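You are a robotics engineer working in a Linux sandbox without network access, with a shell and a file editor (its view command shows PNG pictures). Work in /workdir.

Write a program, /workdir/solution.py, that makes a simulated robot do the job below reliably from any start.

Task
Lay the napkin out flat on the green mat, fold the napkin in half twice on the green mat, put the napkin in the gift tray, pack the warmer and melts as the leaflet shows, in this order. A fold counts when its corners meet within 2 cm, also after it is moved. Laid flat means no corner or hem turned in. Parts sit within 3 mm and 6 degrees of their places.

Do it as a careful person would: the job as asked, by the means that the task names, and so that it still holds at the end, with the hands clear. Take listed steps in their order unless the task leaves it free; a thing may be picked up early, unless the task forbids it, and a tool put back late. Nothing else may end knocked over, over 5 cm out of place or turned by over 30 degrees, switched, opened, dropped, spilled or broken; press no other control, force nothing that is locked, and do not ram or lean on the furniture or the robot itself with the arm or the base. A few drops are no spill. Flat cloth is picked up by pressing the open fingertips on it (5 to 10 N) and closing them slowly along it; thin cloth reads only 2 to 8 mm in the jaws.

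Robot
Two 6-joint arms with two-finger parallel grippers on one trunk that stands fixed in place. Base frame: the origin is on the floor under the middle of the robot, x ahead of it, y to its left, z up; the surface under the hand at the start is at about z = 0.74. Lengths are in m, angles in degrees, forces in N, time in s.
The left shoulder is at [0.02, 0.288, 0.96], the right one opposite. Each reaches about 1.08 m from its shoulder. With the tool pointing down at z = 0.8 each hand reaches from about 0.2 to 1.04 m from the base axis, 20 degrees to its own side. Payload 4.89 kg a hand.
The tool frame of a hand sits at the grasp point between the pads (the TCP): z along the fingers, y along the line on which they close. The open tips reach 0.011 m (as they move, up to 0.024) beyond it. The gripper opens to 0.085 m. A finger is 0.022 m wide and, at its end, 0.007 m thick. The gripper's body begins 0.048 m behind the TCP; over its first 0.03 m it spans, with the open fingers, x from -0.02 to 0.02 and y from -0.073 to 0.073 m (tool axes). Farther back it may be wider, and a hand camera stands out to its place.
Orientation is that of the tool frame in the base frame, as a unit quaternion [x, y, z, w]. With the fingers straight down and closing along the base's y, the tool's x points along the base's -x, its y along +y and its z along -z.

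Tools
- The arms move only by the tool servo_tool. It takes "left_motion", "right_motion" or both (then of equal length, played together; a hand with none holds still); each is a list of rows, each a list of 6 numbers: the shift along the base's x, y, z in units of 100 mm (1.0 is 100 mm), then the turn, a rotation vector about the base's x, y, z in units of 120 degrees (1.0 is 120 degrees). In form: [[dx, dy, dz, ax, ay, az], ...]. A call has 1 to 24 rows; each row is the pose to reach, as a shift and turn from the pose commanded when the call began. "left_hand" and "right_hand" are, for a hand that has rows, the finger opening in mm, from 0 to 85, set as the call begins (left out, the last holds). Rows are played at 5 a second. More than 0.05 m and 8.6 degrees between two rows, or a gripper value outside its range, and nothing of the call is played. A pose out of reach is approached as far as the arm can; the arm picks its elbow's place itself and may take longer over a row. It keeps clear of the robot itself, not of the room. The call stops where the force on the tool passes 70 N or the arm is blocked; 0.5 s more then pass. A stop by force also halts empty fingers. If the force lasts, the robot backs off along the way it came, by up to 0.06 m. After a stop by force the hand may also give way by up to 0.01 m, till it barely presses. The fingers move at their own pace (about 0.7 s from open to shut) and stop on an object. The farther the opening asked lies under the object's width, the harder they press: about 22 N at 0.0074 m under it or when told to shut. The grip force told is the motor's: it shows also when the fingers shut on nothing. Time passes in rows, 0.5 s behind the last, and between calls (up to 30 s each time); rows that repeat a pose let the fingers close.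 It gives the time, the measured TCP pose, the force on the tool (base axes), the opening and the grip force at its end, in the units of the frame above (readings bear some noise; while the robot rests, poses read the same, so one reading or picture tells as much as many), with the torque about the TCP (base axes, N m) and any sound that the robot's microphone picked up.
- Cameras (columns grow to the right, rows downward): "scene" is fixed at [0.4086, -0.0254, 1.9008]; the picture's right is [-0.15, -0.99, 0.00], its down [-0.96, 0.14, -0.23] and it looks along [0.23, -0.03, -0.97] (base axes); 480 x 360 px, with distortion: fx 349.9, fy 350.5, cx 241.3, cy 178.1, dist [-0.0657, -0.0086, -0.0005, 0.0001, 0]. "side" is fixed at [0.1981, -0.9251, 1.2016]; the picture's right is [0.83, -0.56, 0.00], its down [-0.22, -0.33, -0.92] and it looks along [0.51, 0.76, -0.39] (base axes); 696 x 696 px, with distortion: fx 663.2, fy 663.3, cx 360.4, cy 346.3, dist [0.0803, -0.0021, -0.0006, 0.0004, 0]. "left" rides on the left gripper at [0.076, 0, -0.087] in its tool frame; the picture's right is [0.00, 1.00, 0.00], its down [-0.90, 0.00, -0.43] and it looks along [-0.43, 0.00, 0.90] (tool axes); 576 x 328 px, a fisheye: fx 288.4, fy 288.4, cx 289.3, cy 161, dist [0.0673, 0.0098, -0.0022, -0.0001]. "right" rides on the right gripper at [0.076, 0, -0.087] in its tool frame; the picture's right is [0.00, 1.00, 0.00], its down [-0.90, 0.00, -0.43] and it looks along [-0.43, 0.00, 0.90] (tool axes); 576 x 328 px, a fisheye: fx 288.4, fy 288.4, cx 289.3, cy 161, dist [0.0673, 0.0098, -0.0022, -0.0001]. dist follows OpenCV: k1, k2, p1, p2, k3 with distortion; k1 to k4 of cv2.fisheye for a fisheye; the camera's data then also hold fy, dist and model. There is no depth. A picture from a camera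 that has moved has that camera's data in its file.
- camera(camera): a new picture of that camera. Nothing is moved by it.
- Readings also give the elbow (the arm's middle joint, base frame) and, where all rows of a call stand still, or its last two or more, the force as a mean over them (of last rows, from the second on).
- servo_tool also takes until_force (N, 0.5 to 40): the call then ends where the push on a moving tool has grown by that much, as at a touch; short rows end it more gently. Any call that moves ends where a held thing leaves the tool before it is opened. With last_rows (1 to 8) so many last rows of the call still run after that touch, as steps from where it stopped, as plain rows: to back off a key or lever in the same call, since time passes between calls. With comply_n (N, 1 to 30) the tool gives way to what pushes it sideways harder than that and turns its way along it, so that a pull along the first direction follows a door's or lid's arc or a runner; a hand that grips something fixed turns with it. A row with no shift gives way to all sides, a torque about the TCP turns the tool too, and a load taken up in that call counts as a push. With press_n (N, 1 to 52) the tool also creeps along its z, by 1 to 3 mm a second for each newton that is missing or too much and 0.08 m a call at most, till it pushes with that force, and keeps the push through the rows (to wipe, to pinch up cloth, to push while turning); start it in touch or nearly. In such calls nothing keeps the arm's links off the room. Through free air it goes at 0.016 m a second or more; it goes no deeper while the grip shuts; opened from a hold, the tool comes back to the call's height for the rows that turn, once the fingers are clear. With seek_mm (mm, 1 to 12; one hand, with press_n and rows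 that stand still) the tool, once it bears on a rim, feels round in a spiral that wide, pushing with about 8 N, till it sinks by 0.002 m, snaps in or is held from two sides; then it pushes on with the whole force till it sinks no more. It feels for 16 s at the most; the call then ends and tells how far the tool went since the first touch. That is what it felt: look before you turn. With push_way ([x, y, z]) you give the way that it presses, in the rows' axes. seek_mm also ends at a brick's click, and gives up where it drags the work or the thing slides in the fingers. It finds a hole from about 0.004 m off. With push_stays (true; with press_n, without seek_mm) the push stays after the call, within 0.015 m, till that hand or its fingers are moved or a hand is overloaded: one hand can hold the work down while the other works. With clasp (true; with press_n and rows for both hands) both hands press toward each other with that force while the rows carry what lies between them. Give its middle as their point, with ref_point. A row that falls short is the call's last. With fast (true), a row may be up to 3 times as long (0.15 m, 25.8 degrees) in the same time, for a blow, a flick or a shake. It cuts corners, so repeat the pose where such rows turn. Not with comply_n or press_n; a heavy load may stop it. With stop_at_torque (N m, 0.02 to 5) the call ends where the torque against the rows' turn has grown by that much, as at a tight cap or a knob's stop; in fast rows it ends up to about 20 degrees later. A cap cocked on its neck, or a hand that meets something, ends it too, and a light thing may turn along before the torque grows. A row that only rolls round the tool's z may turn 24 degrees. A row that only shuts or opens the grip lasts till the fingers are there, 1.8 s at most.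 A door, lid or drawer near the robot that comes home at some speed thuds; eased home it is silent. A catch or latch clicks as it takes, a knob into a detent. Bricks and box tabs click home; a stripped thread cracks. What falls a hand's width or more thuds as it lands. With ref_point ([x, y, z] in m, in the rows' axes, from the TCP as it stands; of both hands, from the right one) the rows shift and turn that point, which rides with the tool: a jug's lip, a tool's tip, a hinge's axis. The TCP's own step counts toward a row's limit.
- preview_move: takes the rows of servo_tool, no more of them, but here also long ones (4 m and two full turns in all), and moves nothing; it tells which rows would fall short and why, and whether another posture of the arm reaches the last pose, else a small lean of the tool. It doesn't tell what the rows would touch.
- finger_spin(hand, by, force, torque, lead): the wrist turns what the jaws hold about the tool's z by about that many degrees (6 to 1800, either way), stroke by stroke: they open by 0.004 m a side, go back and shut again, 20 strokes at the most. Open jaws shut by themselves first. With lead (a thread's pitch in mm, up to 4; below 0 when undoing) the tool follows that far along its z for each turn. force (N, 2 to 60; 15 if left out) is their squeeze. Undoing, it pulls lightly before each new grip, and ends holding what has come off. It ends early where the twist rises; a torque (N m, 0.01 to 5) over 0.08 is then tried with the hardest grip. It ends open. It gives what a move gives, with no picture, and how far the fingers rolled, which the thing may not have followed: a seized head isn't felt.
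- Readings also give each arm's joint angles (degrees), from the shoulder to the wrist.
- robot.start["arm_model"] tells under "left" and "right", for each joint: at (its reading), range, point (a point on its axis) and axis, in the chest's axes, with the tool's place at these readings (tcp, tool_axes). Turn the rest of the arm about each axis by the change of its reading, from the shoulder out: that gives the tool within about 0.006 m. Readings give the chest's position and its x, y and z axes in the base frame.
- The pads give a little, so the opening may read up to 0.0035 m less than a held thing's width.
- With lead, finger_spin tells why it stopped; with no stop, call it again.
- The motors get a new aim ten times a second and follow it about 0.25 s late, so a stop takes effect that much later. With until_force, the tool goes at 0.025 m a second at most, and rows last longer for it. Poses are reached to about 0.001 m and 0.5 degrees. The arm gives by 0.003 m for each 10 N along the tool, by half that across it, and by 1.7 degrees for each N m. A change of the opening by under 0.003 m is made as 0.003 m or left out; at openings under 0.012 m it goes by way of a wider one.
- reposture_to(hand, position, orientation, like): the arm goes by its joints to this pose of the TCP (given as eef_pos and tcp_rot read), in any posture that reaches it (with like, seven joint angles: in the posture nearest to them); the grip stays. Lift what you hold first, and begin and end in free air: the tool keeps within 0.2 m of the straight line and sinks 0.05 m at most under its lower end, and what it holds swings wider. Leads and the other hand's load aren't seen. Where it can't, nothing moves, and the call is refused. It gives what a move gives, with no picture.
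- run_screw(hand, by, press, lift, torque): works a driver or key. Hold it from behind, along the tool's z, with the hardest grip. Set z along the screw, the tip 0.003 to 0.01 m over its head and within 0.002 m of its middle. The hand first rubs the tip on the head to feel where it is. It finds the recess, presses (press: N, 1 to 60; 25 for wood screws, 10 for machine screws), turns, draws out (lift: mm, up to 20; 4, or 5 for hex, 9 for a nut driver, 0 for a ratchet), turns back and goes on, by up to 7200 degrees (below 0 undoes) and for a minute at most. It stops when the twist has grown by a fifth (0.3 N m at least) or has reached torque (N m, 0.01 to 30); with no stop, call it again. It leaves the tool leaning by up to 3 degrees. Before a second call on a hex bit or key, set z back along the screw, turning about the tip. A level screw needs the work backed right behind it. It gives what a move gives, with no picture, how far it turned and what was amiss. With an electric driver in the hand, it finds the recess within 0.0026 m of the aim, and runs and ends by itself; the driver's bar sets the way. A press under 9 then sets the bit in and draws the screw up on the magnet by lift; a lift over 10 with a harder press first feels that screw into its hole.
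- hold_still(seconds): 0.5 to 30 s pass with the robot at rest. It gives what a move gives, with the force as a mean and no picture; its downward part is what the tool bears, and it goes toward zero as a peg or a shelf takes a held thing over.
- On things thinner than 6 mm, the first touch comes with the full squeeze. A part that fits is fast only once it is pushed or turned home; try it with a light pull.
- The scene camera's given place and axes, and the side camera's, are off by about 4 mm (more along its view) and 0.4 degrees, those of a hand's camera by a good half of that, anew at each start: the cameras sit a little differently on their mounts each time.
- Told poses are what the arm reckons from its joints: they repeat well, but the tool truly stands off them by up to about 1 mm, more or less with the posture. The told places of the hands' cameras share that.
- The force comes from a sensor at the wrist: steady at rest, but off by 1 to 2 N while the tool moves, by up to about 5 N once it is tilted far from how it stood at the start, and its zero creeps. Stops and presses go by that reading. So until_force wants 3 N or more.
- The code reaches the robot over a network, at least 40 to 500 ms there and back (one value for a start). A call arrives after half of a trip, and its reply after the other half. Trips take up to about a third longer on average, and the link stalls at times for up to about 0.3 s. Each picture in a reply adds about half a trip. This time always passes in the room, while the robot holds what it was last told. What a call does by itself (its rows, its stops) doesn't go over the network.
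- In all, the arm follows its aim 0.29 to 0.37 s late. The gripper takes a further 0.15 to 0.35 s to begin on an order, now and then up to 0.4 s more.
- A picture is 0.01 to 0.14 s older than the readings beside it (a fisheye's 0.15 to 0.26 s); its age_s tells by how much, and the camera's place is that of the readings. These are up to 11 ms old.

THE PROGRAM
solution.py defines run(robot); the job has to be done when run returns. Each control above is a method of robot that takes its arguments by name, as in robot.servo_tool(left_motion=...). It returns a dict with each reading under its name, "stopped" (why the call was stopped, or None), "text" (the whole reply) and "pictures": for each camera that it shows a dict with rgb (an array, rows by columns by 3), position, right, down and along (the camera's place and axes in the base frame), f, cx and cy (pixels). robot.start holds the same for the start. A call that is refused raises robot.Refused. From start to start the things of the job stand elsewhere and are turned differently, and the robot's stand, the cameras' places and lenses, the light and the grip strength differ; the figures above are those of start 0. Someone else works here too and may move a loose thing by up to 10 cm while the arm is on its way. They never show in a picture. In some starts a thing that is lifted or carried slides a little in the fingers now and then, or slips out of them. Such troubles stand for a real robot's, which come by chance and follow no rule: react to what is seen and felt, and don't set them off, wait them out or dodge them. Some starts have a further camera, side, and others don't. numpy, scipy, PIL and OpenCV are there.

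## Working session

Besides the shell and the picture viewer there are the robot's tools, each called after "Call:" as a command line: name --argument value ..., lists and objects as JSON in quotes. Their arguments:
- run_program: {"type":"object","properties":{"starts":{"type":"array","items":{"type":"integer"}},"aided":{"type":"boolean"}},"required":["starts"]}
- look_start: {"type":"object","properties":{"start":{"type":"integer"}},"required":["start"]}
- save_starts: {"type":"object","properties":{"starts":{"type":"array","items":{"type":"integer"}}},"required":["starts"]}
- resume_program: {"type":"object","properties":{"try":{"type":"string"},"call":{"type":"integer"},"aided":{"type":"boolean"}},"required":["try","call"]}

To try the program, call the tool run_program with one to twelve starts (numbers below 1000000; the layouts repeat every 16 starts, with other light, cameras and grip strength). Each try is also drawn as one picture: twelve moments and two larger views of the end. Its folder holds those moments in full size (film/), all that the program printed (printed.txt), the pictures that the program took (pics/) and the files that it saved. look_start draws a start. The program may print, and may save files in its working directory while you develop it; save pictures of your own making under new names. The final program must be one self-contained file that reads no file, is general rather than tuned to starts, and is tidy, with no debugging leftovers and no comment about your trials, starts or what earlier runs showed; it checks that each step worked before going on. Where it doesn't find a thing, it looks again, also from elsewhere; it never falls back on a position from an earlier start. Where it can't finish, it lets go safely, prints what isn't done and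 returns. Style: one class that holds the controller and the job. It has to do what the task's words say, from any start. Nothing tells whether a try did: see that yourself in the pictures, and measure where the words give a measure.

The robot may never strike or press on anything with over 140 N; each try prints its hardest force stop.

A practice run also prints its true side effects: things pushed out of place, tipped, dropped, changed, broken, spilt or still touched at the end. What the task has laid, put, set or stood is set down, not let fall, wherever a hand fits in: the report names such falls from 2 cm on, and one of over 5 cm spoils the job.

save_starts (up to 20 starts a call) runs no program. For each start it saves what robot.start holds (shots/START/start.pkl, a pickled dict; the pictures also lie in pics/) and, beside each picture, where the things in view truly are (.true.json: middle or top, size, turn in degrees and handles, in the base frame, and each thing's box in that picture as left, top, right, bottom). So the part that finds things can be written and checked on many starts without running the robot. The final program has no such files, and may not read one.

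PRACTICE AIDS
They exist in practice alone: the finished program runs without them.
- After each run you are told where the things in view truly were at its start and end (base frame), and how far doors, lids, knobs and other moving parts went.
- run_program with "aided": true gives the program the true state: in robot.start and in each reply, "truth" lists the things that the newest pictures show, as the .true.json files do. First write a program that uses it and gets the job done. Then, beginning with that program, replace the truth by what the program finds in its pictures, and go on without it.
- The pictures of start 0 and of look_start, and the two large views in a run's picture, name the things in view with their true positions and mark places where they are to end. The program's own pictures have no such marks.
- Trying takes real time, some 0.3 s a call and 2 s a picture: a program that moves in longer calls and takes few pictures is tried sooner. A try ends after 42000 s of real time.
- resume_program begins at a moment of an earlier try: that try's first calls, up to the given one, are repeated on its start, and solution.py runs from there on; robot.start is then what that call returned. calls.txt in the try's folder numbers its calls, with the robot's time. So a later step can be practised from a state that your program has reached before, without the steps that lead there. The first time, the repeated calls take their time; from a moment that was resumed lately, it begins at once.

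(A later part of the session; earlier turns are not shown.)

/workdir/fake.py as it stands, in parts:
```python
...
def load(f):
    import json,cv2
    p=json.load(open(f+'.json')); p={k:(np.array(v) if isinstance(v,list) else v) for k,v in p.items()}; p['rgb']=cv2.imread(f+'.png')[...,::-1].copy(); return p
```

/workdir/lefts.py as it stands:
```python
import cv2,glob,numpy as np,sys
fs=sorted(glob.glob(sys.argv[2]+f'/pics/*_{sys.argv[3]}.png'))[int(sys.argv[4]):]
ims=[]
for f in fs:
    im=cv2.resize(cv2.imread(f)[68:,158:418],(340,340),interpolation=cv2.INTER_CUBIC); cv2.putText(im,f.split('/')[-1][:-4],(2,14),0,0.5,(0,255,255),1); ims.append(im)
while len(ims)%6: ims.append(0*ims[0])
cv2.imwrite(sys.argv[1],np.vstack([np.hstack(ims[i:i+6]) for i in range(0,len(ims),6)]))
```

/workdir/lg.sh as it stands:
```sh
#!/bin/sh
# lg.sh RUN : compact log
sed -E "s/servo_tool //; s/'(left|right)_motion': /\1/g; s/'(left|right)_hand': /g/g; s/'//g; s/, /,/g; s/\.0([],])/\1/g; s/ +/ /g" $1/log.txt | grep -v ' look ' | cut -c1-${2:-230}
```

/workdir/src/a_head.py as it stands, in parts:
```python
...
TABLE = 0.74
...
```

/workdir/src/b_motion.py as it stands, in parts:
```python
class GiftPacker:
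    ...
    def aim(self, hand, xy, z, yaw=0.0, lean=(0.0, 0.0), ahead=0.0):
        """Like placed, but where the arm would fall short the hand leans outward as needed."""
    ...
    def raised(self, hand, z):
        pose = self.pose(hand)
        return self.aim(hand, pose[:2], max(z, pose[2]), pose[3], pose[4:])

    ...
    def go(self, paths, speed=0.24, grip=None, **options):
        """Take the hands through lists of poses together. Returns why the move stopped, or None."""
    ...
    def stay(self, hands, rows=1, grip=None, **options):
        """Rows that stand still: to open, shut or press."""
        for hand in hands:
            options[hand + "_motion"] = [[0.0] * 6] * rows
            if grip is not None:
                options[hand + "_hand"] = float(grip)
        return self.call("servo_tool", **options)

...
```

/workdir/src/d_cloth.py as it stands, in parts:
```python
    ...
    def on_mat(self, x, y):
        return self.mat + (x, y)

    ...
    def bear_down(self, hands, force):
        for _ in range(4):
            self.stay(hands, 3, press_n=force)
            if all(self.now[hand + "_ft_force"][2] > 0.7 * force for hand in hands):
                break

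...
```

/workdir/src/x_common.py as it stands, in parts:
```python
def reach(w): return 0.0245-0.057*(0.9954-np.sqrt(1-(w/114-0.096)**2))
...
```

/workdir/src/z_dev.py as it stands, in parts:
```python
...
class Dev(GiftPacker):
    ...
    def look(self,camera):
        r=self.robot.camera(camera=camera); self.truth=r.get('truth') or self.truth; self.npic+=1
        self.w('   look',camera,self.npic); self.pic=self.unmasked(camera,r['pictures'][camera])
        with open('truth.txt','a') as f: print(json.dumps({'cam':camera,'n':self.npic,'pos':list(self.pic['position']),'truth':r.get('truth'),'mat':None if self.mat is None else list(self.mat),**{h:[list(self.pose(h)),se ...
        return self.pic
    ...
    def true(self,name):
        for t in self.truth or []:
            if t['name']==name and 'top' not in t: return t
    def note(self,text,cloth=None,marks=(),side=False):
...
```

```bash
cd /workdir; for r in 015 016 017 019; do echo == $r; ./lg.sh runs/${r}_start8 200 | grep -E ' N[0-9]|K |tips|g0,|STOP|TEXT'; done; sed -n 18,40p src/run8.py
```

```text
== 015
[2s c112.4] N1 fold1 area 0.0576 TRUE open 0.5 top 0.753 [[-188,52,4],[144,52,1],[142,59,1],[-188,56,5]]
[14s c118.7] {until_force: 4,left10} STOP stopped in row 6 (left hand): the force on the tool changed by as much as was asked; the commanded pose now lies on the rows line,as far along as the tool got
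[14s c118.7] TEXT stopped in row 6 (left hand): the force on the tool changed by as much as was asked; the commanded pose now lies on the rows line,as far along as the tool got
[81s c130.5] {left1,right1,g0,g0,press_n: 4} |l [0.7759,0.0593,0.7649][1,0,3] F[-0.7,-1.5,6.7] w0.0019 g33.9 |r [0.4826,0.0536,0.765][1,-0,3] F[-0.7,-1.5,5.7] w0.0019 g33.9
[91s c130.5] N2 scooped TRUE open 0.49 top 0.756 [[-189,53,4],[144,55,1],[142,62,1],[-190,56,5]]
[141s c134.8] N3 hang TRUE open 0.07 top 0.94 [[-278,134,34],[53,129,33],[56,138,33],[-276,136,34]]
[236s c145.4] N4 overhang area 0.0465 TRUE open 0.5 top 0.753 [[-265,48,-24],[52,55,1],[55,58,1],[-274,57,-13]]
[255s c149.2] N5 over TRUE open 0.5 top 0.753 [[-265,48,-24],[52,55,1],[55,58,1],[-274,57,-13]]
[311s c159.4] {left1,g0,right1,g0.0} |l [0.3848,0.1864,0.7653][-90,30,-8] F[0.9,0.1,1.1] w0.0 g19.8 |r [0.3853,0.0528,0.7655][90,30,8] F[-0.4,0.1,0] w0.0 g26.6
[329s c159.4] N6 grasped TRUE open 0.49 top 0.754 [[-258,49,-26],[52,55,1],[55,58,1],[-251,54,3]]
[364s c163.3] N7 apex TRUE open 0.5 top 0.754 [[-263,48,-25],[52,55,1],[55,58,1],[-273,55,-3]]
[383s c166.7] N8 down TRUE open 0.5 top 0.754 [[-263,48,-25],[52,55,1],[55,58,1],[-273,55,-3]]
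[409s c171.4] N9 released TRUE open 0.5 top 0.754 [[-263,48,-25],[52,55,1],[55,58,1],[-273,55,-3]]
[426s c175.6] N10 fold2 area 0.0463 TRUE open 0.5 top 0.754 [[-263,48,-25],[52,55,1],[55,58,1],[-273,55,-3]]
[541s c188.3] {left1,right1,g0,g0,press_n: 4} |l [0.4592,0.191,0.7673][-90,5,-8] F[0.2,-0.5,3.1] w0.0019 g34.1 |r [0.4577,0.0544,0.767][90,5,8] F[0.4,0.5,4] w0.0034 g3.5
[554s c188.3] N11 scooped TRUE open 0.47 top 0.758 [[-254,52,2],[54,46,1],[53,58,1],[-242,53,18]]
[616s c193.9] N12 hang TRUE open 0.19 top 0.97 [[44,-414,42],[-7,-258,35],[-28,-265,29],[18,-276,160]]
[703s c204.7] N13 end TRUE open 0.31 top 0.805 [[3,-412,38],[-28,-263,19],[-41,-258,19],[-134,-277,18]]
== 016
[2s c112.4] N1 fold1 area 0.0576 TRUE open 0.5 top 0.753 [[-188,52,4],[144,52,1],[142,59,1],[-188,56,5]]
[87s c123.3] {left1,right1,g0,g0,press_n: 5} |l [0.4821,0.1838,0.7654][-89,4,-0] F[-2.8,-0.3,13.9] w0.0023 g33.9 |r [0.4846,0.0463,0.7663][91,3,18] F[-2.5,-0.4,5.4] w0.0015 g33.8
[101s c123.3] N2 scooped TRUE open 0.47 top 0.76 [[-165,49,9],[144,52,1],[142,59,1],[-165,50,7]]
[151s c126.7] N3 apex TRUE open 0.33 top 0.853 [[-29,51,104],[144,52,1],[142,59,1],[-30,52,102]]
[205s c130.1] N4 down TRUE open 0.26 top 0.766 [[110,53,18],[148,51,1],[146,59,1],[109,53,17]]
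[246s c134.4] N5 released TRUE open 0.27 top 0.759 [[126,50,4],[149,51,1],[147,58,1],[133,52,15]]
[346s c145.3] N6 wiped TRUE open 0.27 top 0.756 [[131,58,7],[157,54,0],[156,61,3],[151,56,4]]
[363s c149.9] N7 fold2 area 0.0292 TRUE open 0.27 top 0.756 [[132,58,5],[157,54,1],[155,61,1],[146,56,12]]
[450s c160.9] {left1,right1,g0,g0,press_n: 4} |l [0.6569,0.1816,0.7661][-86,5,-0] F[-1.1,-1.3,4.7] w0.011 g33.9 |r [0.6668,0.0482,0.7672][94,4,18] F[-1.3,1.5,4] w0.0065 g33.7
[466s c160.9] N8 scooped TRUE open 0.24 top 0.764 [[136,56,4],[160,51,1],[158,58,1],[149,53,12]]
[561s c166.3] N9 hang TRUE open 0.06 top 0.978 [[51,-281,94],[32,-306,53],[40,-287,62],[53,-288,80]]
[657s c176.9] N10 end TRUE open 0.26 top 0.777 [[-46,-279,25],[-12,-297,19],[-20,-283,19],[-36,-285,30]]
== 017
[2s c112.4] N1 fold1 area 0.0576 TRUE open 0.5 top 0.753 [[-188,52,4],[144,52,1],[142,59,1],[-188,56,5]]
[2s c112.4] K [[-191,51],[-188,-114],[149,-108],[137,56]]
[88s c123.2] {left1,right1,g0,g0,press_n: 5} |l [0.4759,0.1829,0.7689][-89,3,0] F[-1.5,-1.7,14] w0.0027 g33.9 |r [0.4773,0.0481,0.766][91,3,16] F[-1.3,0.6,3.3] w0.0015 g34.2
[99s c123.2] N2 scooped TRUE open 0.48 top 0.766 [[-177,52,0],[143,53,1],[134,72,1],[-166,51,1]]
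[127s c125.8] N3 lifted TRUE open 0.44 top 0.809 [[-180,40,36],[143,53,1],[134,72,1],[-131,51,47]]
[173s c129.6] N4 near TRUE open 0.25 top 0.799 [[-10,-28,26],[143,53,1],[134,72,1],[98,53,42]]
[200s c132] N5 down TRUE open 0.25 top 0.799 [[-10,-28,26],[143,53,1],[134,72,1],[98,53,42]]
[246s c135.6] N6 released TRUE open 0.25 top 0.773 [[41,-19,29],[166,51,1],[159,71,1],[132,46,5]]
[257s c140] N7 fold2 area 0.0274 TRUE open 0.25 top 0.773 [[41,-19,29],[166,51,1],[159,71,1],[132,46,5]]
[257s c140] K [[8,71],[7,-85],[158,-106],[167,56]]
[327s c150.8] {left1,right1,g0,g0,press_n: 5} |l [0.782,0.1882,0.7657][-93,-4,0] F[0.1,-1,9] w0.003 g33.5 |r [0.7751,0.0577,0.7667][87,-3,16] F[0.9,0.4,7.5] w0.0023 g34.1
[348s c150.8] N8 scooped TRUE open 0.21 top 0.777 [[41,-6,27],[134,45,11],[135,65,1],[132,40,4]]
[413s c153.4] N9 lifted TRUE open 0.17 top 0.827 [[14,-8,13],[94,46,63],[95,66,53],[92,41,56]]
[532s c159] N10 hang TRUE open 0.1 top 0.979 [[-288,-404,135],[-252,-287,219],[-253,-267,208],[-254,-293,212]]
[616s c162.9] N11 in TRUE open 0.21 top 0.799 [[-160,-398,35],[-64,-288,37],[-64,-268,26],[-66,-293,30]]
[688s c170.6] N12 end TRUE open 0.23 top 0.798 [[-163,-396,36],[-42,-289,26],[-42,-268,19],[-74,-293,22]]
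== 019
[2s c112.4] N1 fold1 area 0.0576 TRUE open 0.5 top 0.753 [[-188,52,4],[144,52,1],[142,59,1],[-188,56,5]]
[91s c124.1] {left1,right1,g0,g0,press_n: 5} |l [0.4888,0.1658,0.7648][-89,3,0] F[-1.8,0.2,9.2] w0.0034 g6.4 |r [0.4915,0.0464,0.7667][91,3,22] F[-2,-0.4,8] w0.0023 g33.3
[103s c124.1] N2 scooped TRUE open 0.46 top 0.766 [[-168,47,1],[140,55,1],[138,62,1],[-169,48,14]]
[134s c126.5] N3 lifted TRUE open 0.41 top 0.822 [[-130,50,56],[140,55,1],[137,63,1],[-136,49,70]]
[167s c129.8] N4 hang TRUE open 0.41 top 0.822 [[-130,50,56],[140,55,1],[137,63,1],[-136,49,70]]
[233s c135.6] N5 tail area 0.0180 TRUE open 0.27 top 0.847 [[-37,51,82],[-118,39,1],[-93,77,1],[-49,49,94]]
[238s c135.6] N6 tail area 0.0207 TRUE open 0.27 top 0.847 [[-37,51,82],[-118,39,1],[-93,77,1],[-49,49,94]]
[238s c135.6] tips [[-95,75],[-107,-102]]
[277s c138.7] N7 down TRUE open 0.27 top 0.779 [[-71,73,14],[-119,38,1],[-94,77,1],[-83,72,26]]
[307s c142.4] N8 released TRUE open 0.27 top 0.765 [[-83,74,2],[-119,38,1],[-94,77,1],[-91,77,4]]
[318s c146.8] N9 fold2 area 0.0316 TRUE open 0.27 top 0.765 [[-83,74,2],[-119,38,1],[-94,77,1],[-91,77,4]]
[318s c146.8] K [[-95,77],[-113,-103],[50,-102],[62,66]]
[374s c155.9] {left1,right1,g0,g0,press_n: 4} |l [0.685,0.2004,0.7665][-94,-6,-8] F[0.2,-1.4,3.8] w0.0091 g33.7 |r [0.675,0.0639,0.7669][86,-4,8] F[-0.9,-0.2,5.6] w0.0027 g33.3
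[384s c155.9] N10 scooped TRUE open 0.25 top 0.765 [[-84,81,3],[-123,41,1],[-98,80,1],[-89,82,5]]
[431s c159.1] N11 hang TRUE open 0.07 top 0.958 [[-58,53,66],[-62,18,31],[-57,68,49],[-65,63,69]]
[451s c160.5] N12 taut 1.6 0.1334 TRUE open 0.07 top 0.96 [[-61,53,68],[-65,17,33],[-59,67,51],[-69,64,71]]
[560s c167.7] N13 in TRUE open 0.25 top 0.795 [[-179,-282,20],[-212,-315,19],[-194,-269,19],[-179,-272,25]]
[601s c174.7] N14 end TRUE open 0.28 top 0.781 [[-179,-282,20],[-212,-315,19],[-194,-269,19],[-178,-272,24]]
    line=heading(tips['right']-tips['left']); G=tips['left']+(inset+span/2-0.002)*unit(line)+0.024*unit(line+90)
    c.carry([pair(c,G+(0.02,0),0.045,line,span,P,(20,0)),pair(c,G,0.016,line,span,P,(20,0))],0.1); c.shots(); c.note('down')
    c.stay(HANDS,grip=30); c.carry([pair(c,G-(0.03,0),0.07,line,span,P,(10,0))]); c.shots(); c.note('released')
    cloth=c.survey(); c.note('fold2',cloth); K=np.array([k['tip'] for k in c.corners(cloth)])
    c.w('K',np.round((K-c.mat)*1000).tolist())
    u=unit(heading(K[2]-K[3])); P=(8,8)
    scoop(c,K[3]+0.018*u,K[2]-0.018*u,heading(u)-90,0.028,0.008,5,P,Y,4)
    start,span,line=c.grip_middle(),c.span(),heading(u); bay=c.on_mat(-0.113,-0.355)
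    at=lambda o,al,up,ln=-90: pair(c,o+(al,0),up,ln,span,P)
    c.carry([at(start,-0.03,0.07,line),at(start,-0.08,0.15),at(start,-0.09,0.2)],0.16); c.note('hang',side=True)
    for k in range(3):
        span+=0.003; c.carry([at(start,-0.09,0.2)]); c.note(f'taut {c.tension():.1f} {c.span():.4f}',side=True)
        if c.tension()>1.5: break
    c.carry([at(bay,-0.135,0.21),at(bay,-0.135,0.17),at(bay,-0.05,0.135),at(bay,0.025,0.07),at(bay,0.06,0.034)],0.14); c.note('in',side=True)
    c.let_go(HANDS,30)
    c.go({'left':c.park('left'),'right':c.aim('right',c.on_mat(-0.14,-0.355),0.98)},grip={'right':85}); c.look('right'); c.note('end',side=True)
```

```bash
cd /workdir; python3 - <<'E'
import pickle,json
s=json.load(open('shots/8/pics/000_scene.true.json')) if False else None
import glob
f=glob.glob('shots/8/**/*scene*.true.json',recursive=True); print(f)
t=json.load(open(f[0]))
for x in t if isinstance(t,list) else t.values(): print(x)
E
ls runs/019_start8/pics/*png; cat runs/019_start8/printed.txt | tail -5
```

```text
['shots/8/pics/000_scene.true.json']
0.0
[{'name': 'napkin', 'centre': [0.666, 0.094, 0.764], 'corners': [[0.6, 0.152, 0.757], [0.624, -0.003, 0.741], [0.725, 0.016, 0.742], [0.714, 0.221, 0.754]], 'top_z': 0.819, 'own_corners': [[0.575, 0.089, 0.742], [0.624, -0.003, 0.741], [0.619, 0.026, 0.744], [0.714, 0.221, 0.754]], 'lies_open': 0.21, 'box': [191, 154, 255, 202]}, {'name': 'green mat', 'top': [0.648, 0.148, 0.74], 'size': [0.44, 0.44], 'yaw': -90.0}, {'name': 'gift tray', 'top': [0.535, -0.207, 0.758], 'size': [0.208, 0.208], 'yaw': -90.0}, {'name': 'beeswax tealight', 'centre': [0.488, -0.377, 0.764], 'size': [0.038, 0.038, 0.024], 'yaw': -90.0, 'tilt': 0, 'foot_top_z': [0.752, 0.776], 'box': [360, 205, 373, 217]}, {'name': 'melt warmer', 'centre':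 [0.691, -0.377, 0.781], 'size': [0.058, 0.058, 0.058], 'yaw': -73.0, 'tilt': 0, 'foot_top_z': [0.752, 0.81], 'box': [348, 144, 369, 164]}, {'name': 'warmer dish', 'centre': [0.72, -0.478, 0.762], 'size': [0.058, 0.058, 0.021], 'yaw': 21.0, 'tilt': 0, 'foot_top_z': [0.752, 0.773], 'box': [373, 137, 390, 148]}, {'name': 'pink wax melt', 'centre': [0.574, -0.464, 0.762], 'size': [0.03, 0.03, 0.021], 'yaw': 95.0, 'tilt': 0, 'foot_top_z': [0.752, 0.773], 'box': [381, 182, 390, 189]}, {'name': 'green wax melt', 'centre': [0.602, -0.396, 0.762], 'size': [0.03, 0.03, 0.021], 'yaw': -163.0, 'tilt': 0, 'foot_top_z': [0.752, 0.773], 'box': [361, 175, 371, 183]}, {'name': 'orange wax melt', 'centre': [0.509, -0.512, 0.762], 'size': [0.03, 0.03, 0.021], 'yaw': -90.0, 'tilt': 0, 'foot_top_z': [0.752, 0.773], 'box': [402, 197, 407, 206]}, {'name': 'purple wax melt', 'centre': [0.521, -0.449, 0.762], 'size': [0.03, 0.03, 0.021], 'yaw': 180.0, 'tilt': 0, 'foot_top_z': [0.752, 0.773], 'box': [379, 196, 387, 204]}, {'name': 'red wax melt', 'centre': [0.423, -0.405, 0.762], 'size': [0.03, 0.03, 0.021], 'yaw': 90.0, 'tilt': 0, 'foot_top_z': [0.752, 0.773], 'box': [372, 224, 383, 234]}, {'name': 'gift tray', 'centre': [0.582, -0.207, 0.765], 'size': [0.222, 0.317, 0.026], 'yaw': -90.0, 'tilt': 0, 'foot_top_z': [0.752, 0.778], 'box': [277, 143, 354, 239]}, {'name': 'gift board', 'centre': [0.586, -0.322, 0.746], 'size': [0.48, 0.335, 0.012], 'yaw': -90.0, 'tilt': 0, 'foot_top_z': [0.74, 0.752], 'box': [273, 136, 416, 241]}, {'name': 'gift leaflet', 'centre': [0.929, -0.262, 0.873], 'size': [0.42, 0.193, 0.265], 'yaw': -107.0, 'tilt': 0, 'foot_top_z': [0.74, 1.005], 'box': [255, 35, 402, 134]}]
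runs/019_start8/pics/075_left.png
runs/019_start8/pics/081_left.png
runs/019_start8/pics/082_right.png
runs/019_start8/pics/085_left.png
runs/019_start8/pics/086_right.png
runs/019_start8/pics/088_left.png
runs/019_start8/pics/089_right.png
runs/019_start8/pics/094_left.png
runs/019_start8/pics/095_right.png
runs/019_start8/pics/097_left.png
runs/019_start8/pics/098_right.png
runs/019_start8/pics/102_left.png
runs/019_start8/pics/103_right.png
runs/019_start8/pics/105_left.png
runs/019_start8/pics/110_left.png
runs/019_start8/pics/111_right.png
runs/019_start8/pics/113_left.png
runs/019_start8/pics/114_right.png
runs/019_start8/pics/117_side.png
runs/019_start8/pics/119_side.png
runs/019_start8/pics/123_side.png
runs/019_start8/pics/127_right.png
runs/019_start8/pics/128_side.png
```

```bash
cd /workdir
cat > src/run12.py <<'E'
def run(robot):
    c=Dev(robot)
    c.mat=np.array([0.648,0.148]); L=['left']
    c.look('left'); c.note('start')
    for x,w,force,step in ((-0.02,44,3,4),(0.04,44,3,44),(-0.08,44,8,5.4),(0.09,76,4,10.6),(-0.125,44,1.5,8)):
        s=c.on_mat(x,0.03); P=lambda up: {'left':c.aim('left',s,TABLE+up,-90,(0,0),reach(w))}
        c.go({'left':[c.raised('left',0.81),P(0.05)['left']]},grip={'left':w}); c.go(P(0.006),0.15); c.bear_down(L,force)
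        o=w
        while o>0:
            o=o-step if o-step>=11.9 else 0
            c.stay(L,grip=o,press_n=force)
        c.look('left'); c.note(f'shut x{x} w{w} f{force} s{step}')
        c.stay(L,grip=w,press_n=force); c.go(P(0.04)); c.look('left'); c.note('opened')
E
./mk.sh run12; cat mk.sh
```

```text
#!/bin/sh
cd /workdir; cat src/a_head.py src/b_motion.py src/c_cloth_vision.py src/d_cloth.py src/z_dev.py src/x_common.py src/$1.py > solution.py; python3 -c "import ast;ast.parse(open('solution.py').read())"
```

Call:
resume_program --try "011_start8" --call 55 --aided true

```text
start 8: the program ran to its end; ended at 219 s after 68 calls; force stops 0; side effects: none; picture: runs/023_start8/film.png
truly, at the start (base frame, m): napkin middle [0.666, 0.094, 0.764], its own corners [[0.575, 0.089, 0.742], [0.624, -0.003, 0.741], [0.619, 0.026, 0.744], [0.714, 0.221, 0.754]], 21% lying open; green mat top [0.648, 0.148, 0.74], turned -90.0 degrees; gift tray top [0.535, -0.207, 0.758], turned -90.0 degrees; beeswax tealight middle [0.488, -0.377, 0.764], turned -90.0 degrees; melt warmer middle [0.691, -0.377, 0.781], turned -73.0 degrees; warmer dish middle [0.72, -0.478, 0.762], turned 21.0 degrees; pink wax melt middle [0.574, -0.464, 0.762], turned 95.0 degrees; green wax melt middle [0.602, -0.396, 0.762], turned -163.0 degrees; orange wax melt middle [0.509, -0.512, 0.762], turned -90.0 degrees; purple wax melt middle [0.521, -0.449, 0.762], turned 180.0 degrees; red wax melt middle [0.423, -0.405, 0.762], turned 90.0 degrees; gift tray middle [0.582, -0.207, 0.765], turned -90.0 degrees; gift board middle [0.586, -0.322, 0.746], turned -90.0 degrees; gift leaflet middle [0.929, -0.262, 0.873], turned -107.0 degrees
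truly, at the end (base frame, m): napkin middle [0.632, 0.138, 0.744], its own corners [[0.479, 0.219, 0.744], [0.773, 0.22, 0.741], [0.756, 0.229, 0.745], [0.476, 0.22, 0.745]], 47% lying open; green mat top [0.648, 0.148, 0.74], turned -90.0 degrees; gift tray top [0.535, -0.207, 0.758], turned -90.0 degrees; beeswax tealight middle [0.488, -0.377, 0.764], turned -90.0 degrees; melt warmer middle [0.691, -0.377, 0.781], turned -73.0 degrees; warmer dish middle [0.72, -0.478, 0.762], turned 21.0 degrees; pink wax melt middle [0.574, -0.464, 0.762], turned 95.0 degrees; green wax melt middle [0.602, -0.396, 0.762], turned -163.0 degrees; orange wax melt middle [0.509, -0.512, 0.762], turned -90.0 degrees; purple wax melt middle [0.521, -0.449, 0.762], turned 180.0 degrees; red wax melt middle [0.423, -0.405, 0.762], turned 90.0 degrees; gift board middle [0.586, -0.322, 0.746], turned -90.0 degrees; gift tray middle [0.582, -0.207, 0.765], turned -90.0 degrees
```

```bash
cd /workdir; ./lg.sh runs/023_start8 170 | cut -c1-170; python3 lefts.py v/l23.png runs/023_start8 left 1
```

```text
[2s c112.4] N1 start TRUE open 0.5 top 0.753 [[-188,52,4],[144,52,1],[142,59,1],[-188,56,5]]
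[9s c116.3] {left13,g44.0} |l [0.6282,0.1782,0.8119][-90,0,0] F[-0.6,-0.4,-0.4] w0.0441 g0.0
[12s c117.6] {left2} |l [0.6279,0.1782,0.7688][-90,0,-0] F[-1.2,-0.2,0.4] w0.0441 g0.1
[17s c119.1] {press_n: 3,left3} |l [0.6279,0.1784,0.7654][-90,0,-0] F[-0.4,0,0.8] w0.0441 g0.1
[24s c120.6] {press_n: 3,left3} |l [0.628,0.1782,0.7638][-90,0,-0] F[0.1,-0.3,0.7] w0.0441 g0.1
[35s c122.1] {press_n: 3,left3} |l [0.628,0.1782,0.7636][-90,0,-0] F[0.4,-0.3,2.6] w0.0441 g0.4
[46s c123.6] {press_n: 3,left1,g40.0} |l [0.628,0.1781,0.7641][-90,0,-0] F[-0.2,-0.7,4.1] w0.0391 g0.8
[57s c125.1] {press_n: 3,left1,g36.0} |l [0.6281,0.1782,0.7643][-90,0,-0] F[-0.5,-0.3,4.8] w0.0357 g1.5
[68s c126.6] {press_n: 3,left1,g32.0} |l [0.6281,0.1781,0.7647][-90,0,-0] F[-0.9,-0.6,3.4] w0.0319 g0.2
[78s c128.1] {press_n: 3,left1,g28.0} |l [0.6282,0.1781,0.7651][-90,0,0] F[-0.4,-0.5,2.9] w0.0274 g0.4
[88s c129.6] {press_n: 3,left1,g24.0} |l [0.6282,0.1781,0.7653][-90,0,0] F[-0.5,-0.8,3.5] w0.0232 g1.3
[98s c131.1] {press_n: 3,left1,g20.0} |l [0.6282,0.178,0.7655][-90,0,0] F[-0.3,-0.7,3.4] w0.0198 g0.3
[113s c132.6] {press_n: 3,left1,g16.0} |l [0.6282,0.178,0.7656][-90,-0,0] F[-0.1,-0.6,3.3] w0.016 g0.9
[126s c134.1] {press_n: 3,left1,g12.0} |l [0.6284,0.1781,0.7661][-90,-0,-0] F[-0.6,-0.8,3] w0.0122 g4.1
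[143s c136.3] {press_n: 3,left1,g0.0} |l [0.6276,0.1782,0.7661][-90,-0,-0] F[-1,-0.7,2.8] w0.0095 g32.8
[147s c136.3] N2 shut x-0.02 w44 f3 s4 TRUE open 0.47 top 0.756 [[-170,65,4],[122,66,1],[120,73,1],[-170,69,5]]
[159s c138.3] {press_n: 3,left1,g44.0} |l [0.6276,0.1783,0.7649][-90,-0,-0] F[-0.4,-0.9,-0.2] w0.0448 g0.1
[163s c139.4] {left1} |l [0.6278,0.1774,0.8029][-90,0,0] F[-0.7,-0.3,-0.2] w0.0448 g0.0
[165s c139.4] N3 opened TRUE open 0.49 top 0.755 [[-182,57,4],[135,60,1],[133,67,1],[-183,62,5]]
[167s c141.1] {left2,g44.0} |l [0.688,0.1779,0.8115][-90,-0,0] F[-1.2,-1.2,-0.1] w0.0448 g0.0
[170s c142.4] {left2} |l [0.688,0.1781,0.7687][-90,-0,0] F[0.3,-0.7,0.1] w0.0448 g0.1
[175s c143.9] {press_n: 3,left3} |l [0.6881,0.1782,0.7651][-90,-0,0] F[-0.4,-0.2,0.3] w0.0448 g0.1
[183s c145.4] {press_n: 3,left3} |l [0.6881,0.1779,0.7632][-90,-0,0] F[-0.1,-0.6,3.4] w0.0448 g0.3
[202s c147.7] {press_n: 3,left1,g0.0} |l [0.6885,0.1782,0.7672][-90,0,0] F[-0.6,-0.2,4.4] w0.0068 g27.7
[207s c147.7] N4 shut x0.04 w44 f3 s44 TRUE open 0.47 top 0.76 [[-178,61,4],[117,66,1],[112,75,1],[-179,66,5]]
[217s c149.7] {press_n: 3,left1,g44.0} |l [0.6878,0.1782,0.765][-90,0,0] F[0.2,-0.5,-0.4] w0.0437 g0.0
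[220s c150.8] {left1} |l [0.6883,0.1781,0.8021][-90,-0,0] F[-0.4,0.2,0.2] w0.0437 g0.1
[222s c150.8] N5 opened TRUE open 0.48 top 0.753 [[-178,61,4],[130,67,1],[123,77,1],[-179,66,5]]
[225s c152.9] {left4,g44.0} |l [0.568,0.1786,0.8126][-90,-0,-0] F[0.2,-0.5,0.2] w0.0437 g0.1
[229s c154.2] {left2} |l [0.5682,0.1772,0.7677][-90,-0,0] F[-0.3,0,0.8] w0.0437 g0.1
[241s c155.7] {press_n: 8,left3} |l [0.5683,0.1771,0.7632][-90,-0,0] F[-1.9,0.4,8] w0.0441 g0.7
[257s c157.2] {press_n: 8,left1,g38.6} |l [0.5688,0.1774,0.764][-90,-0,0] F[-2.5,0,9.3] w0.0384 g1.4
[269s c158.8] {press_n: 8,left1,g33.2} |l [0.5683,0.177,0.7646][-90,0,0] F[-0.9,-0.3,9] w0.0331 g1.6
[280s c160.1] {press_n: 8,left1,g27.800000000000004} |l [0.5692,0.1772,0.7653][-90,-0,0] F[-0.2,0,8.8] w0.0277 g1.0
[289s c161.4] {press_n: 8,left1,g22.400000000000006} |l [0.569,0.1772,0.7656][-90,0,0] F[0.2,-0.4,8.2] w0.022 g1.1
[303s c162.9] {press_n: 8,left1,g17.000000000000007} |l [0.5689,0.1771,0.7658][-90,0,0] F[0.4,-0.5,9.5] w0.0163 g1.2
[375s c168.8] {press_n: 8,left1,g0.0} |l [0.5684,0.1769,0.7654][-90,0,0] F[-1.3,-0.9,7.7] w0.003 g4.8
[382s c168.8] N6 shut x-0.08 w44 f8 s5.4 TRUE open 0.44 top 0.77 [[-152,70,4],[130,68,1],[124,79,1],[-149,73,12]]
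[410s c170.9] {press_n: 8,left1,g44.0} |l [0.5676,0.1772,0.7634][-90,-0,0] F[-1,0.4,2.6] w0.0441 g0.1
[421s c172] {left1} |l [0.5678,0.1785,0.8008][-90,0,-0] F[-0.5,0.5,0] w0.0441 g0.0
[423s c172] N7 opened TRUE open 0.47 top 0.755 [[-174,65,3],[130,69,1],[123,79,1],[-175,68,4]]
[428s c174.2] {left5,g76.0} |l [0.7382,0.1778,0.8049][-90,-0,0] F[-0.5,-0.2,0] w0.076 g0.1
[433s c175.6] {left2} |l [0.7382,0.1781,0.7606][-90,0,-0] F[-0.7,-0.4,-0.6] w0.076 g0.0
[446s c177.1] {press_n: 4,left3} |l [0.7382,0.178,0.7557][-90,0,-0] F[-0.7,0.4,2.6] w0.0764 g0.8
[459s c178.6] {press_n: 4,left3} |l [0.7384,0.1779,0.7555][-90,0,-0] F[-1,0.9,4.4] w0.0764 g1.5
[473s c180.3] {press_n: 4,left1,g65.4} |l [0.7388,0.1776,0.7588][-90,0,-0] F[-0.2,-0.3,6.9] w0.0665 g2.0
[484s c182.2] {press_n: 4,left1,g54.800000000000004} |l [0.739,0.1774,0.7616][-90,0,-0] F[0.9,0.4,6.2] w0.054 g1.6
[494s c183.7] {press_n: 4,left1,g44.2} |l [0.7387,0.1778,0.7631][-90,0,-0] F[-1.1,-0.5,5.9] w0.0445 g0.8
[507s c185.1] {press_n: 4,left1,g33.6} |l [0.7389,0.1778,0.7646][-90,0,-0] F[0.9,0.3,5.6] w0.0327 g0.8
[522s c186.6] {press_n: 4,left1,g23.0} |l [0.7385,0.1776,0.7654][-90,0,-0] F[0.5,0,4.8] w0.0232 g0.6
[539s c188.3] {press_n: 4,left1,g12.4} |l [0.7384,0.1775,0.7657][-90,0,-0] F[0.7,0.7,5.3] w0.0118 g4.1
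[556s c189.8] {press_n: 4,left1,g0.0} |l [0.7392,0.1778,0.7659][-90,0,-0] F[0.3,0.2,4.7] w0.0076 g21.5
[562s c189.8] N8 shut x0.09 w76 f4 s10.6 TRUE open 0.44 top 0.782 [[-164,70,5],[104,64,4],[87,73,19],[-165,74,6]]
[584s c192.1] {press_n: 4,left1,g76.0} |l [0.7379,0.1779,0.7632][-90,0,-0] F[-0.5,-0.1,-0.3] w0.076 g0.1
[595s c193.2] {left1} |l [0.7381,0.1778,0.7943][-90,0,-0] F[-0.9,-0.8,0.2] w0.076 g0.0
[598s c193.2] N9 opened TRUE open 0.46 top 0.766 [[-164,71,5],[125,72,1],[108,81,4],[-164,74,6]]
[604s c195.6] {left6,g44.0} |l [0.5228,0.1784,0.8126][-90,-0,0] F[0,0.1,-0.5] w0.0441 g0.1
[612s c196.9] {left2} |l [0.5234,0.1783,0.7684][-90,-0,-0] F[-0.6,-1.1,1.1] w0.0441 g0.0
[620s c198.4] {press_n: 1.5,left3} |l [0.5233,0.1782,0.7676][-90,-0,-0] F[-0.8,-0.8,1.3] w0.0441 g0.0
[627s c199.9] {press_n: 1.5,left1,g36.0} |l [0.5232,0.1782,0.7677][-90,-0,-0] F[-0.9,-0.5,1.4] w0.0361 g0.1
[640s c201.4] {press_n: 1.5,left1,g28.0} |l [0.5232,0.1782,0.7677][-90,-0,-0] F[-0.9,-0.8,1.2] w0.0281 g0.1
[662s c203.3] {press_n: 1.5,left1,g20.0} |l [0.5232,0.1782,0.7677][-90,-0,-0] F[-0.9,-0.8,1.2] w0.0201 g0.0
[727s c209.2] {press_n: 1.5,left1,g12.0} |l [0.5232,0.1782,0.7658][-90,-0,-0] F[-0.2,-0.5,1.1] w0.0099 g0.0
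[781s c215.1] {press_n: 1.5,left1,g0.0} |l [0.5231,0.1782,0.7653][-90,-0,-0] F[0,-0.1,2.6] w0.0 g0.1
[784s c215.1] N10 shut x-0.125 w44 f1.5 s8 TRUE open 0.47 top 0.766 [[-166,71,4],[125,72,1],[108,81,5],[-168,73,5]]
[794s c217.1] {press_n: 1.5,left1,g44.0} |l [0.5228,0.1782,0.7653][-90,-0,-0] F[-0.4,-0.3,0.4] w0.0441 g0.1
[798s c218.2] {left1} |l [0.5232,0.1783,0.8027][-90,0,-0] F[-0.5,-0.9,-0.3] w0.0441 g0.1
[799s c218.2] N11 opened TRUE open 0.47 top 0.766 [[-169,71,4],[125,72,1],[108,81,5],[-172,72,5]]
```

View /workdir/v/l23.png

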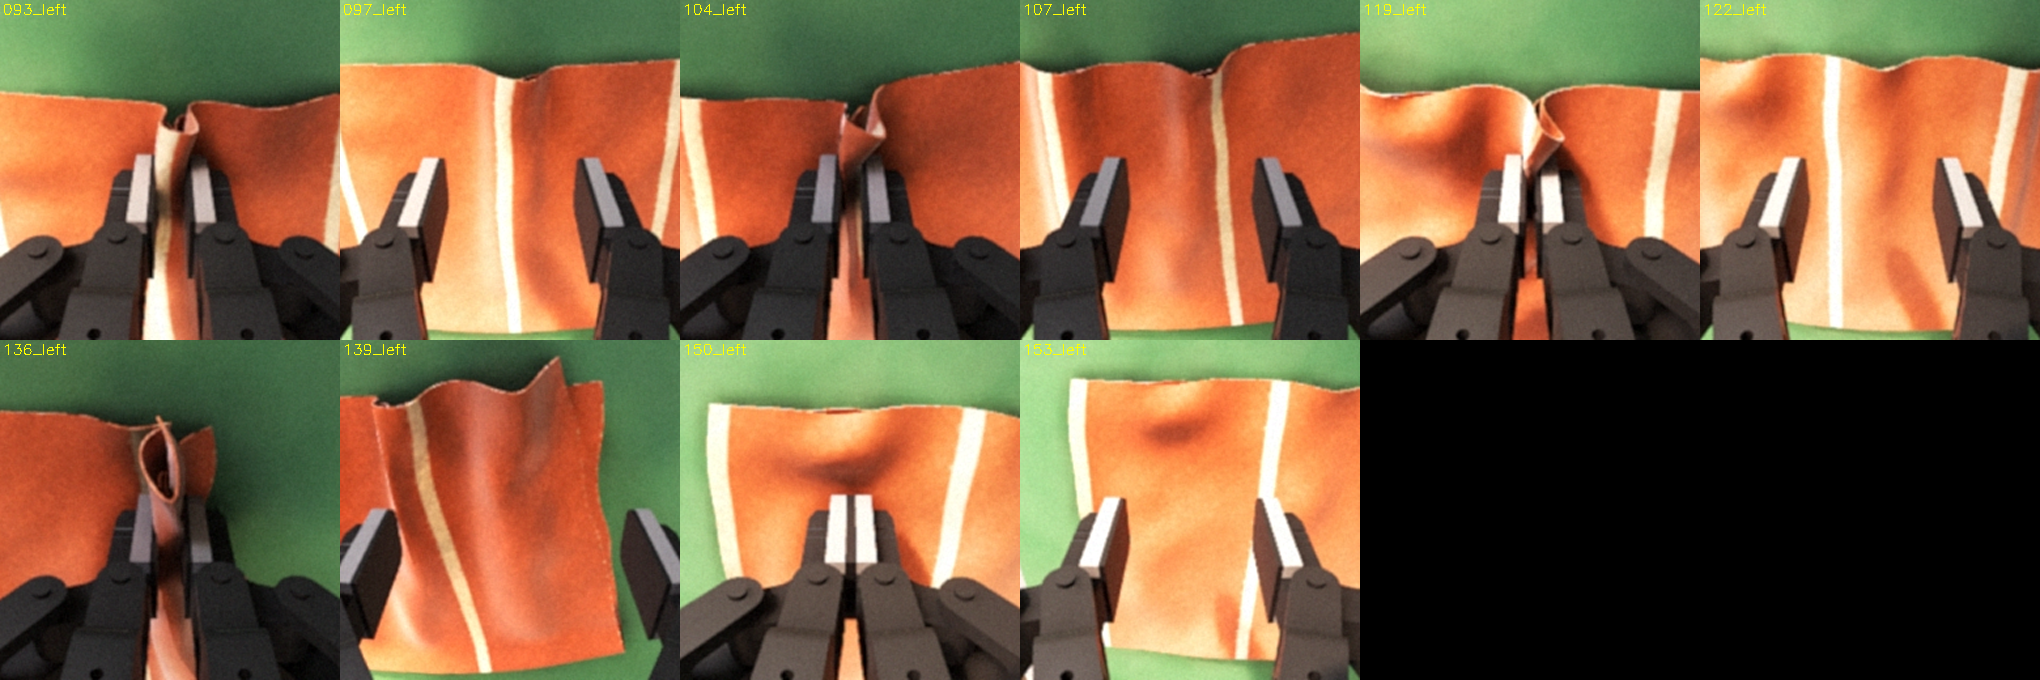

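```bash
cd /workdir
python3 - <<'E'
import re,numpy as np
for s in (0,3,4,7,9,10):
    out={'l':[], 'r':[]}
    for line in open(f'runs/011_start{s}/log.txt'):
        m=re.match(r'\[\d+s c([\d.]+)\]',line)
        for h,z,lx,ly,F in re.findall(r'\|([lr]) \[[^,]+, [^,]+, ([^\]]+)\]\[[^,]+, ([^,]+), ([^\]]+)\] F\[([^\]]+)\]',line):
            if float(z)>0.8 and abs(float(lx))+abs(float(ly))<10: out[h].append((float(m.group(1)),float(F.split(',')[2])))
    for h in 'lr':
        a=np.array(out[h]); print(s,h,[ (int(c[:,0].mean()),round(c[:,1].mean(),1),round(c[:,1].std(),1)) for c in np.array_split(a,5)])
E
```

```text
0 l [(37, np.float64(-0.0), np.float64(0.4)), (110, np.float64(-0.0), np.float64(0.2)), (169, np.float64(0.0), np.float64(0.3)), (224, np.float64(-0.1), np.float64(0.2)), (292, np.float64(-0.1), np.float64(0.2))]
0 r [(65, np.float64(0.0), np.float64(0.2)), (122, np.float64(0.1), np.float64(0.4)), (184, np.float64(0.2), np.float64(0.2)), (232, np.float64(0.0), np.float64(0.3)), (300, np.float64(0.1), np.float64(0.2))]
3 l [(19, np.float64(-0.2), np.float64(0.5)), (74, np.float64(-0.1), np.float64(0.5)), (127, np.float64(-0.0), np.float64(0.3)), (159, np.float64(-0.1), np.float64(0.2)), (196, np.float64(0.0), np.float64(0.5))]
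3 r [(52, np.float64(-0.1), np.float64(0.2)), (100, np.float64(-0.1), np.float64(0.3)), (133, np.float64(-0.3), np.float64(0.1)), (165, np.float64(-0.5), np.float64(0.2)), (199, np.float64(-0.6), np.float64(0.2))]
4 l [(32, np.float64(0.1), np.float64(0.6)), (110, np.float64(0.4), np.float64(0.3)), (169, np.float64(0.5), np.float64(0.5)), (223, np.float64(0.3), np.float64(0.2)), (272, np.float64(0.2), np.float64(0.2))]
4 r [(52, np.float64(-0.2), np.float64(0.3)), (132, np.float64(-0.3), np.float64(0.4)), (195, np.float64(-0.3), np.float64(0.4)), (242, np.float64(-0.4), np.float64(0.2)), (281, np.float64(-0.1), np.float64(0.4))]
7 l [(27, np.float64(-0.5), np.float64(0.4)), (74, np.float64(-0.3), np.float64(0.3)), (125, np.float64(-0.7), np.float64(0.2)), (153, np.float64(-0.4), np.float64(0.2)), (192, np.float64(-0.6), np.float64(0.4))]
7 r [(37, np.float64(0.2), np.float64(0.5)), (73, np.float64(0.0), np.float64(0.3)), (115, np.float64(0.1), np.float64(0.3)), (146, np.float64(0.3), np.float64(0.2)), (189, np.float64(-0.0), np.float64(0.3))]
9 l [(39, np.float64(-0.7), np.float64(0.5)), (123, np.float64(-0.7), np.float64(0.5)), (183, np.float64(-0.7), np.float64(0.5)), (243, np.float64(-0.7), np.float64(0.4)), (291, np.float64(-1.0), np.float64(0.3))]
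9 r [(47, np.float64(0.1), np.float64(0.2)), (124, np.float64(0.2), np.float64(0.2)), (201, np.float64(0.2), np.float64(0.3)), (262, np.float64(-0.4), np.float64(0.3)), (298, np.float64(-0.4), np.float64(0.2))]
10 l [(25, np.float64(-0.0), np.float64(0.4)), (70, np.float64(-0.1), np.float64(0.4)), (94, np.float64(-0.2), np.float64(0.2)), (121, np.float64(-0.7), np.float64(0.3)), (148, np.float64(-0.5), np.float64(0.4))]
10 r [(31, np.float64(-0.2), np.float64(0.4)), (65, np.float64(-0.2), np.float64(0.2)), (92, np.float64(-0.4), np.float64(0.3)), (121, np.float64(-0.6), np.float64(0.2)), (148, np.float64(-0.3), np.float64(0.4))]
```

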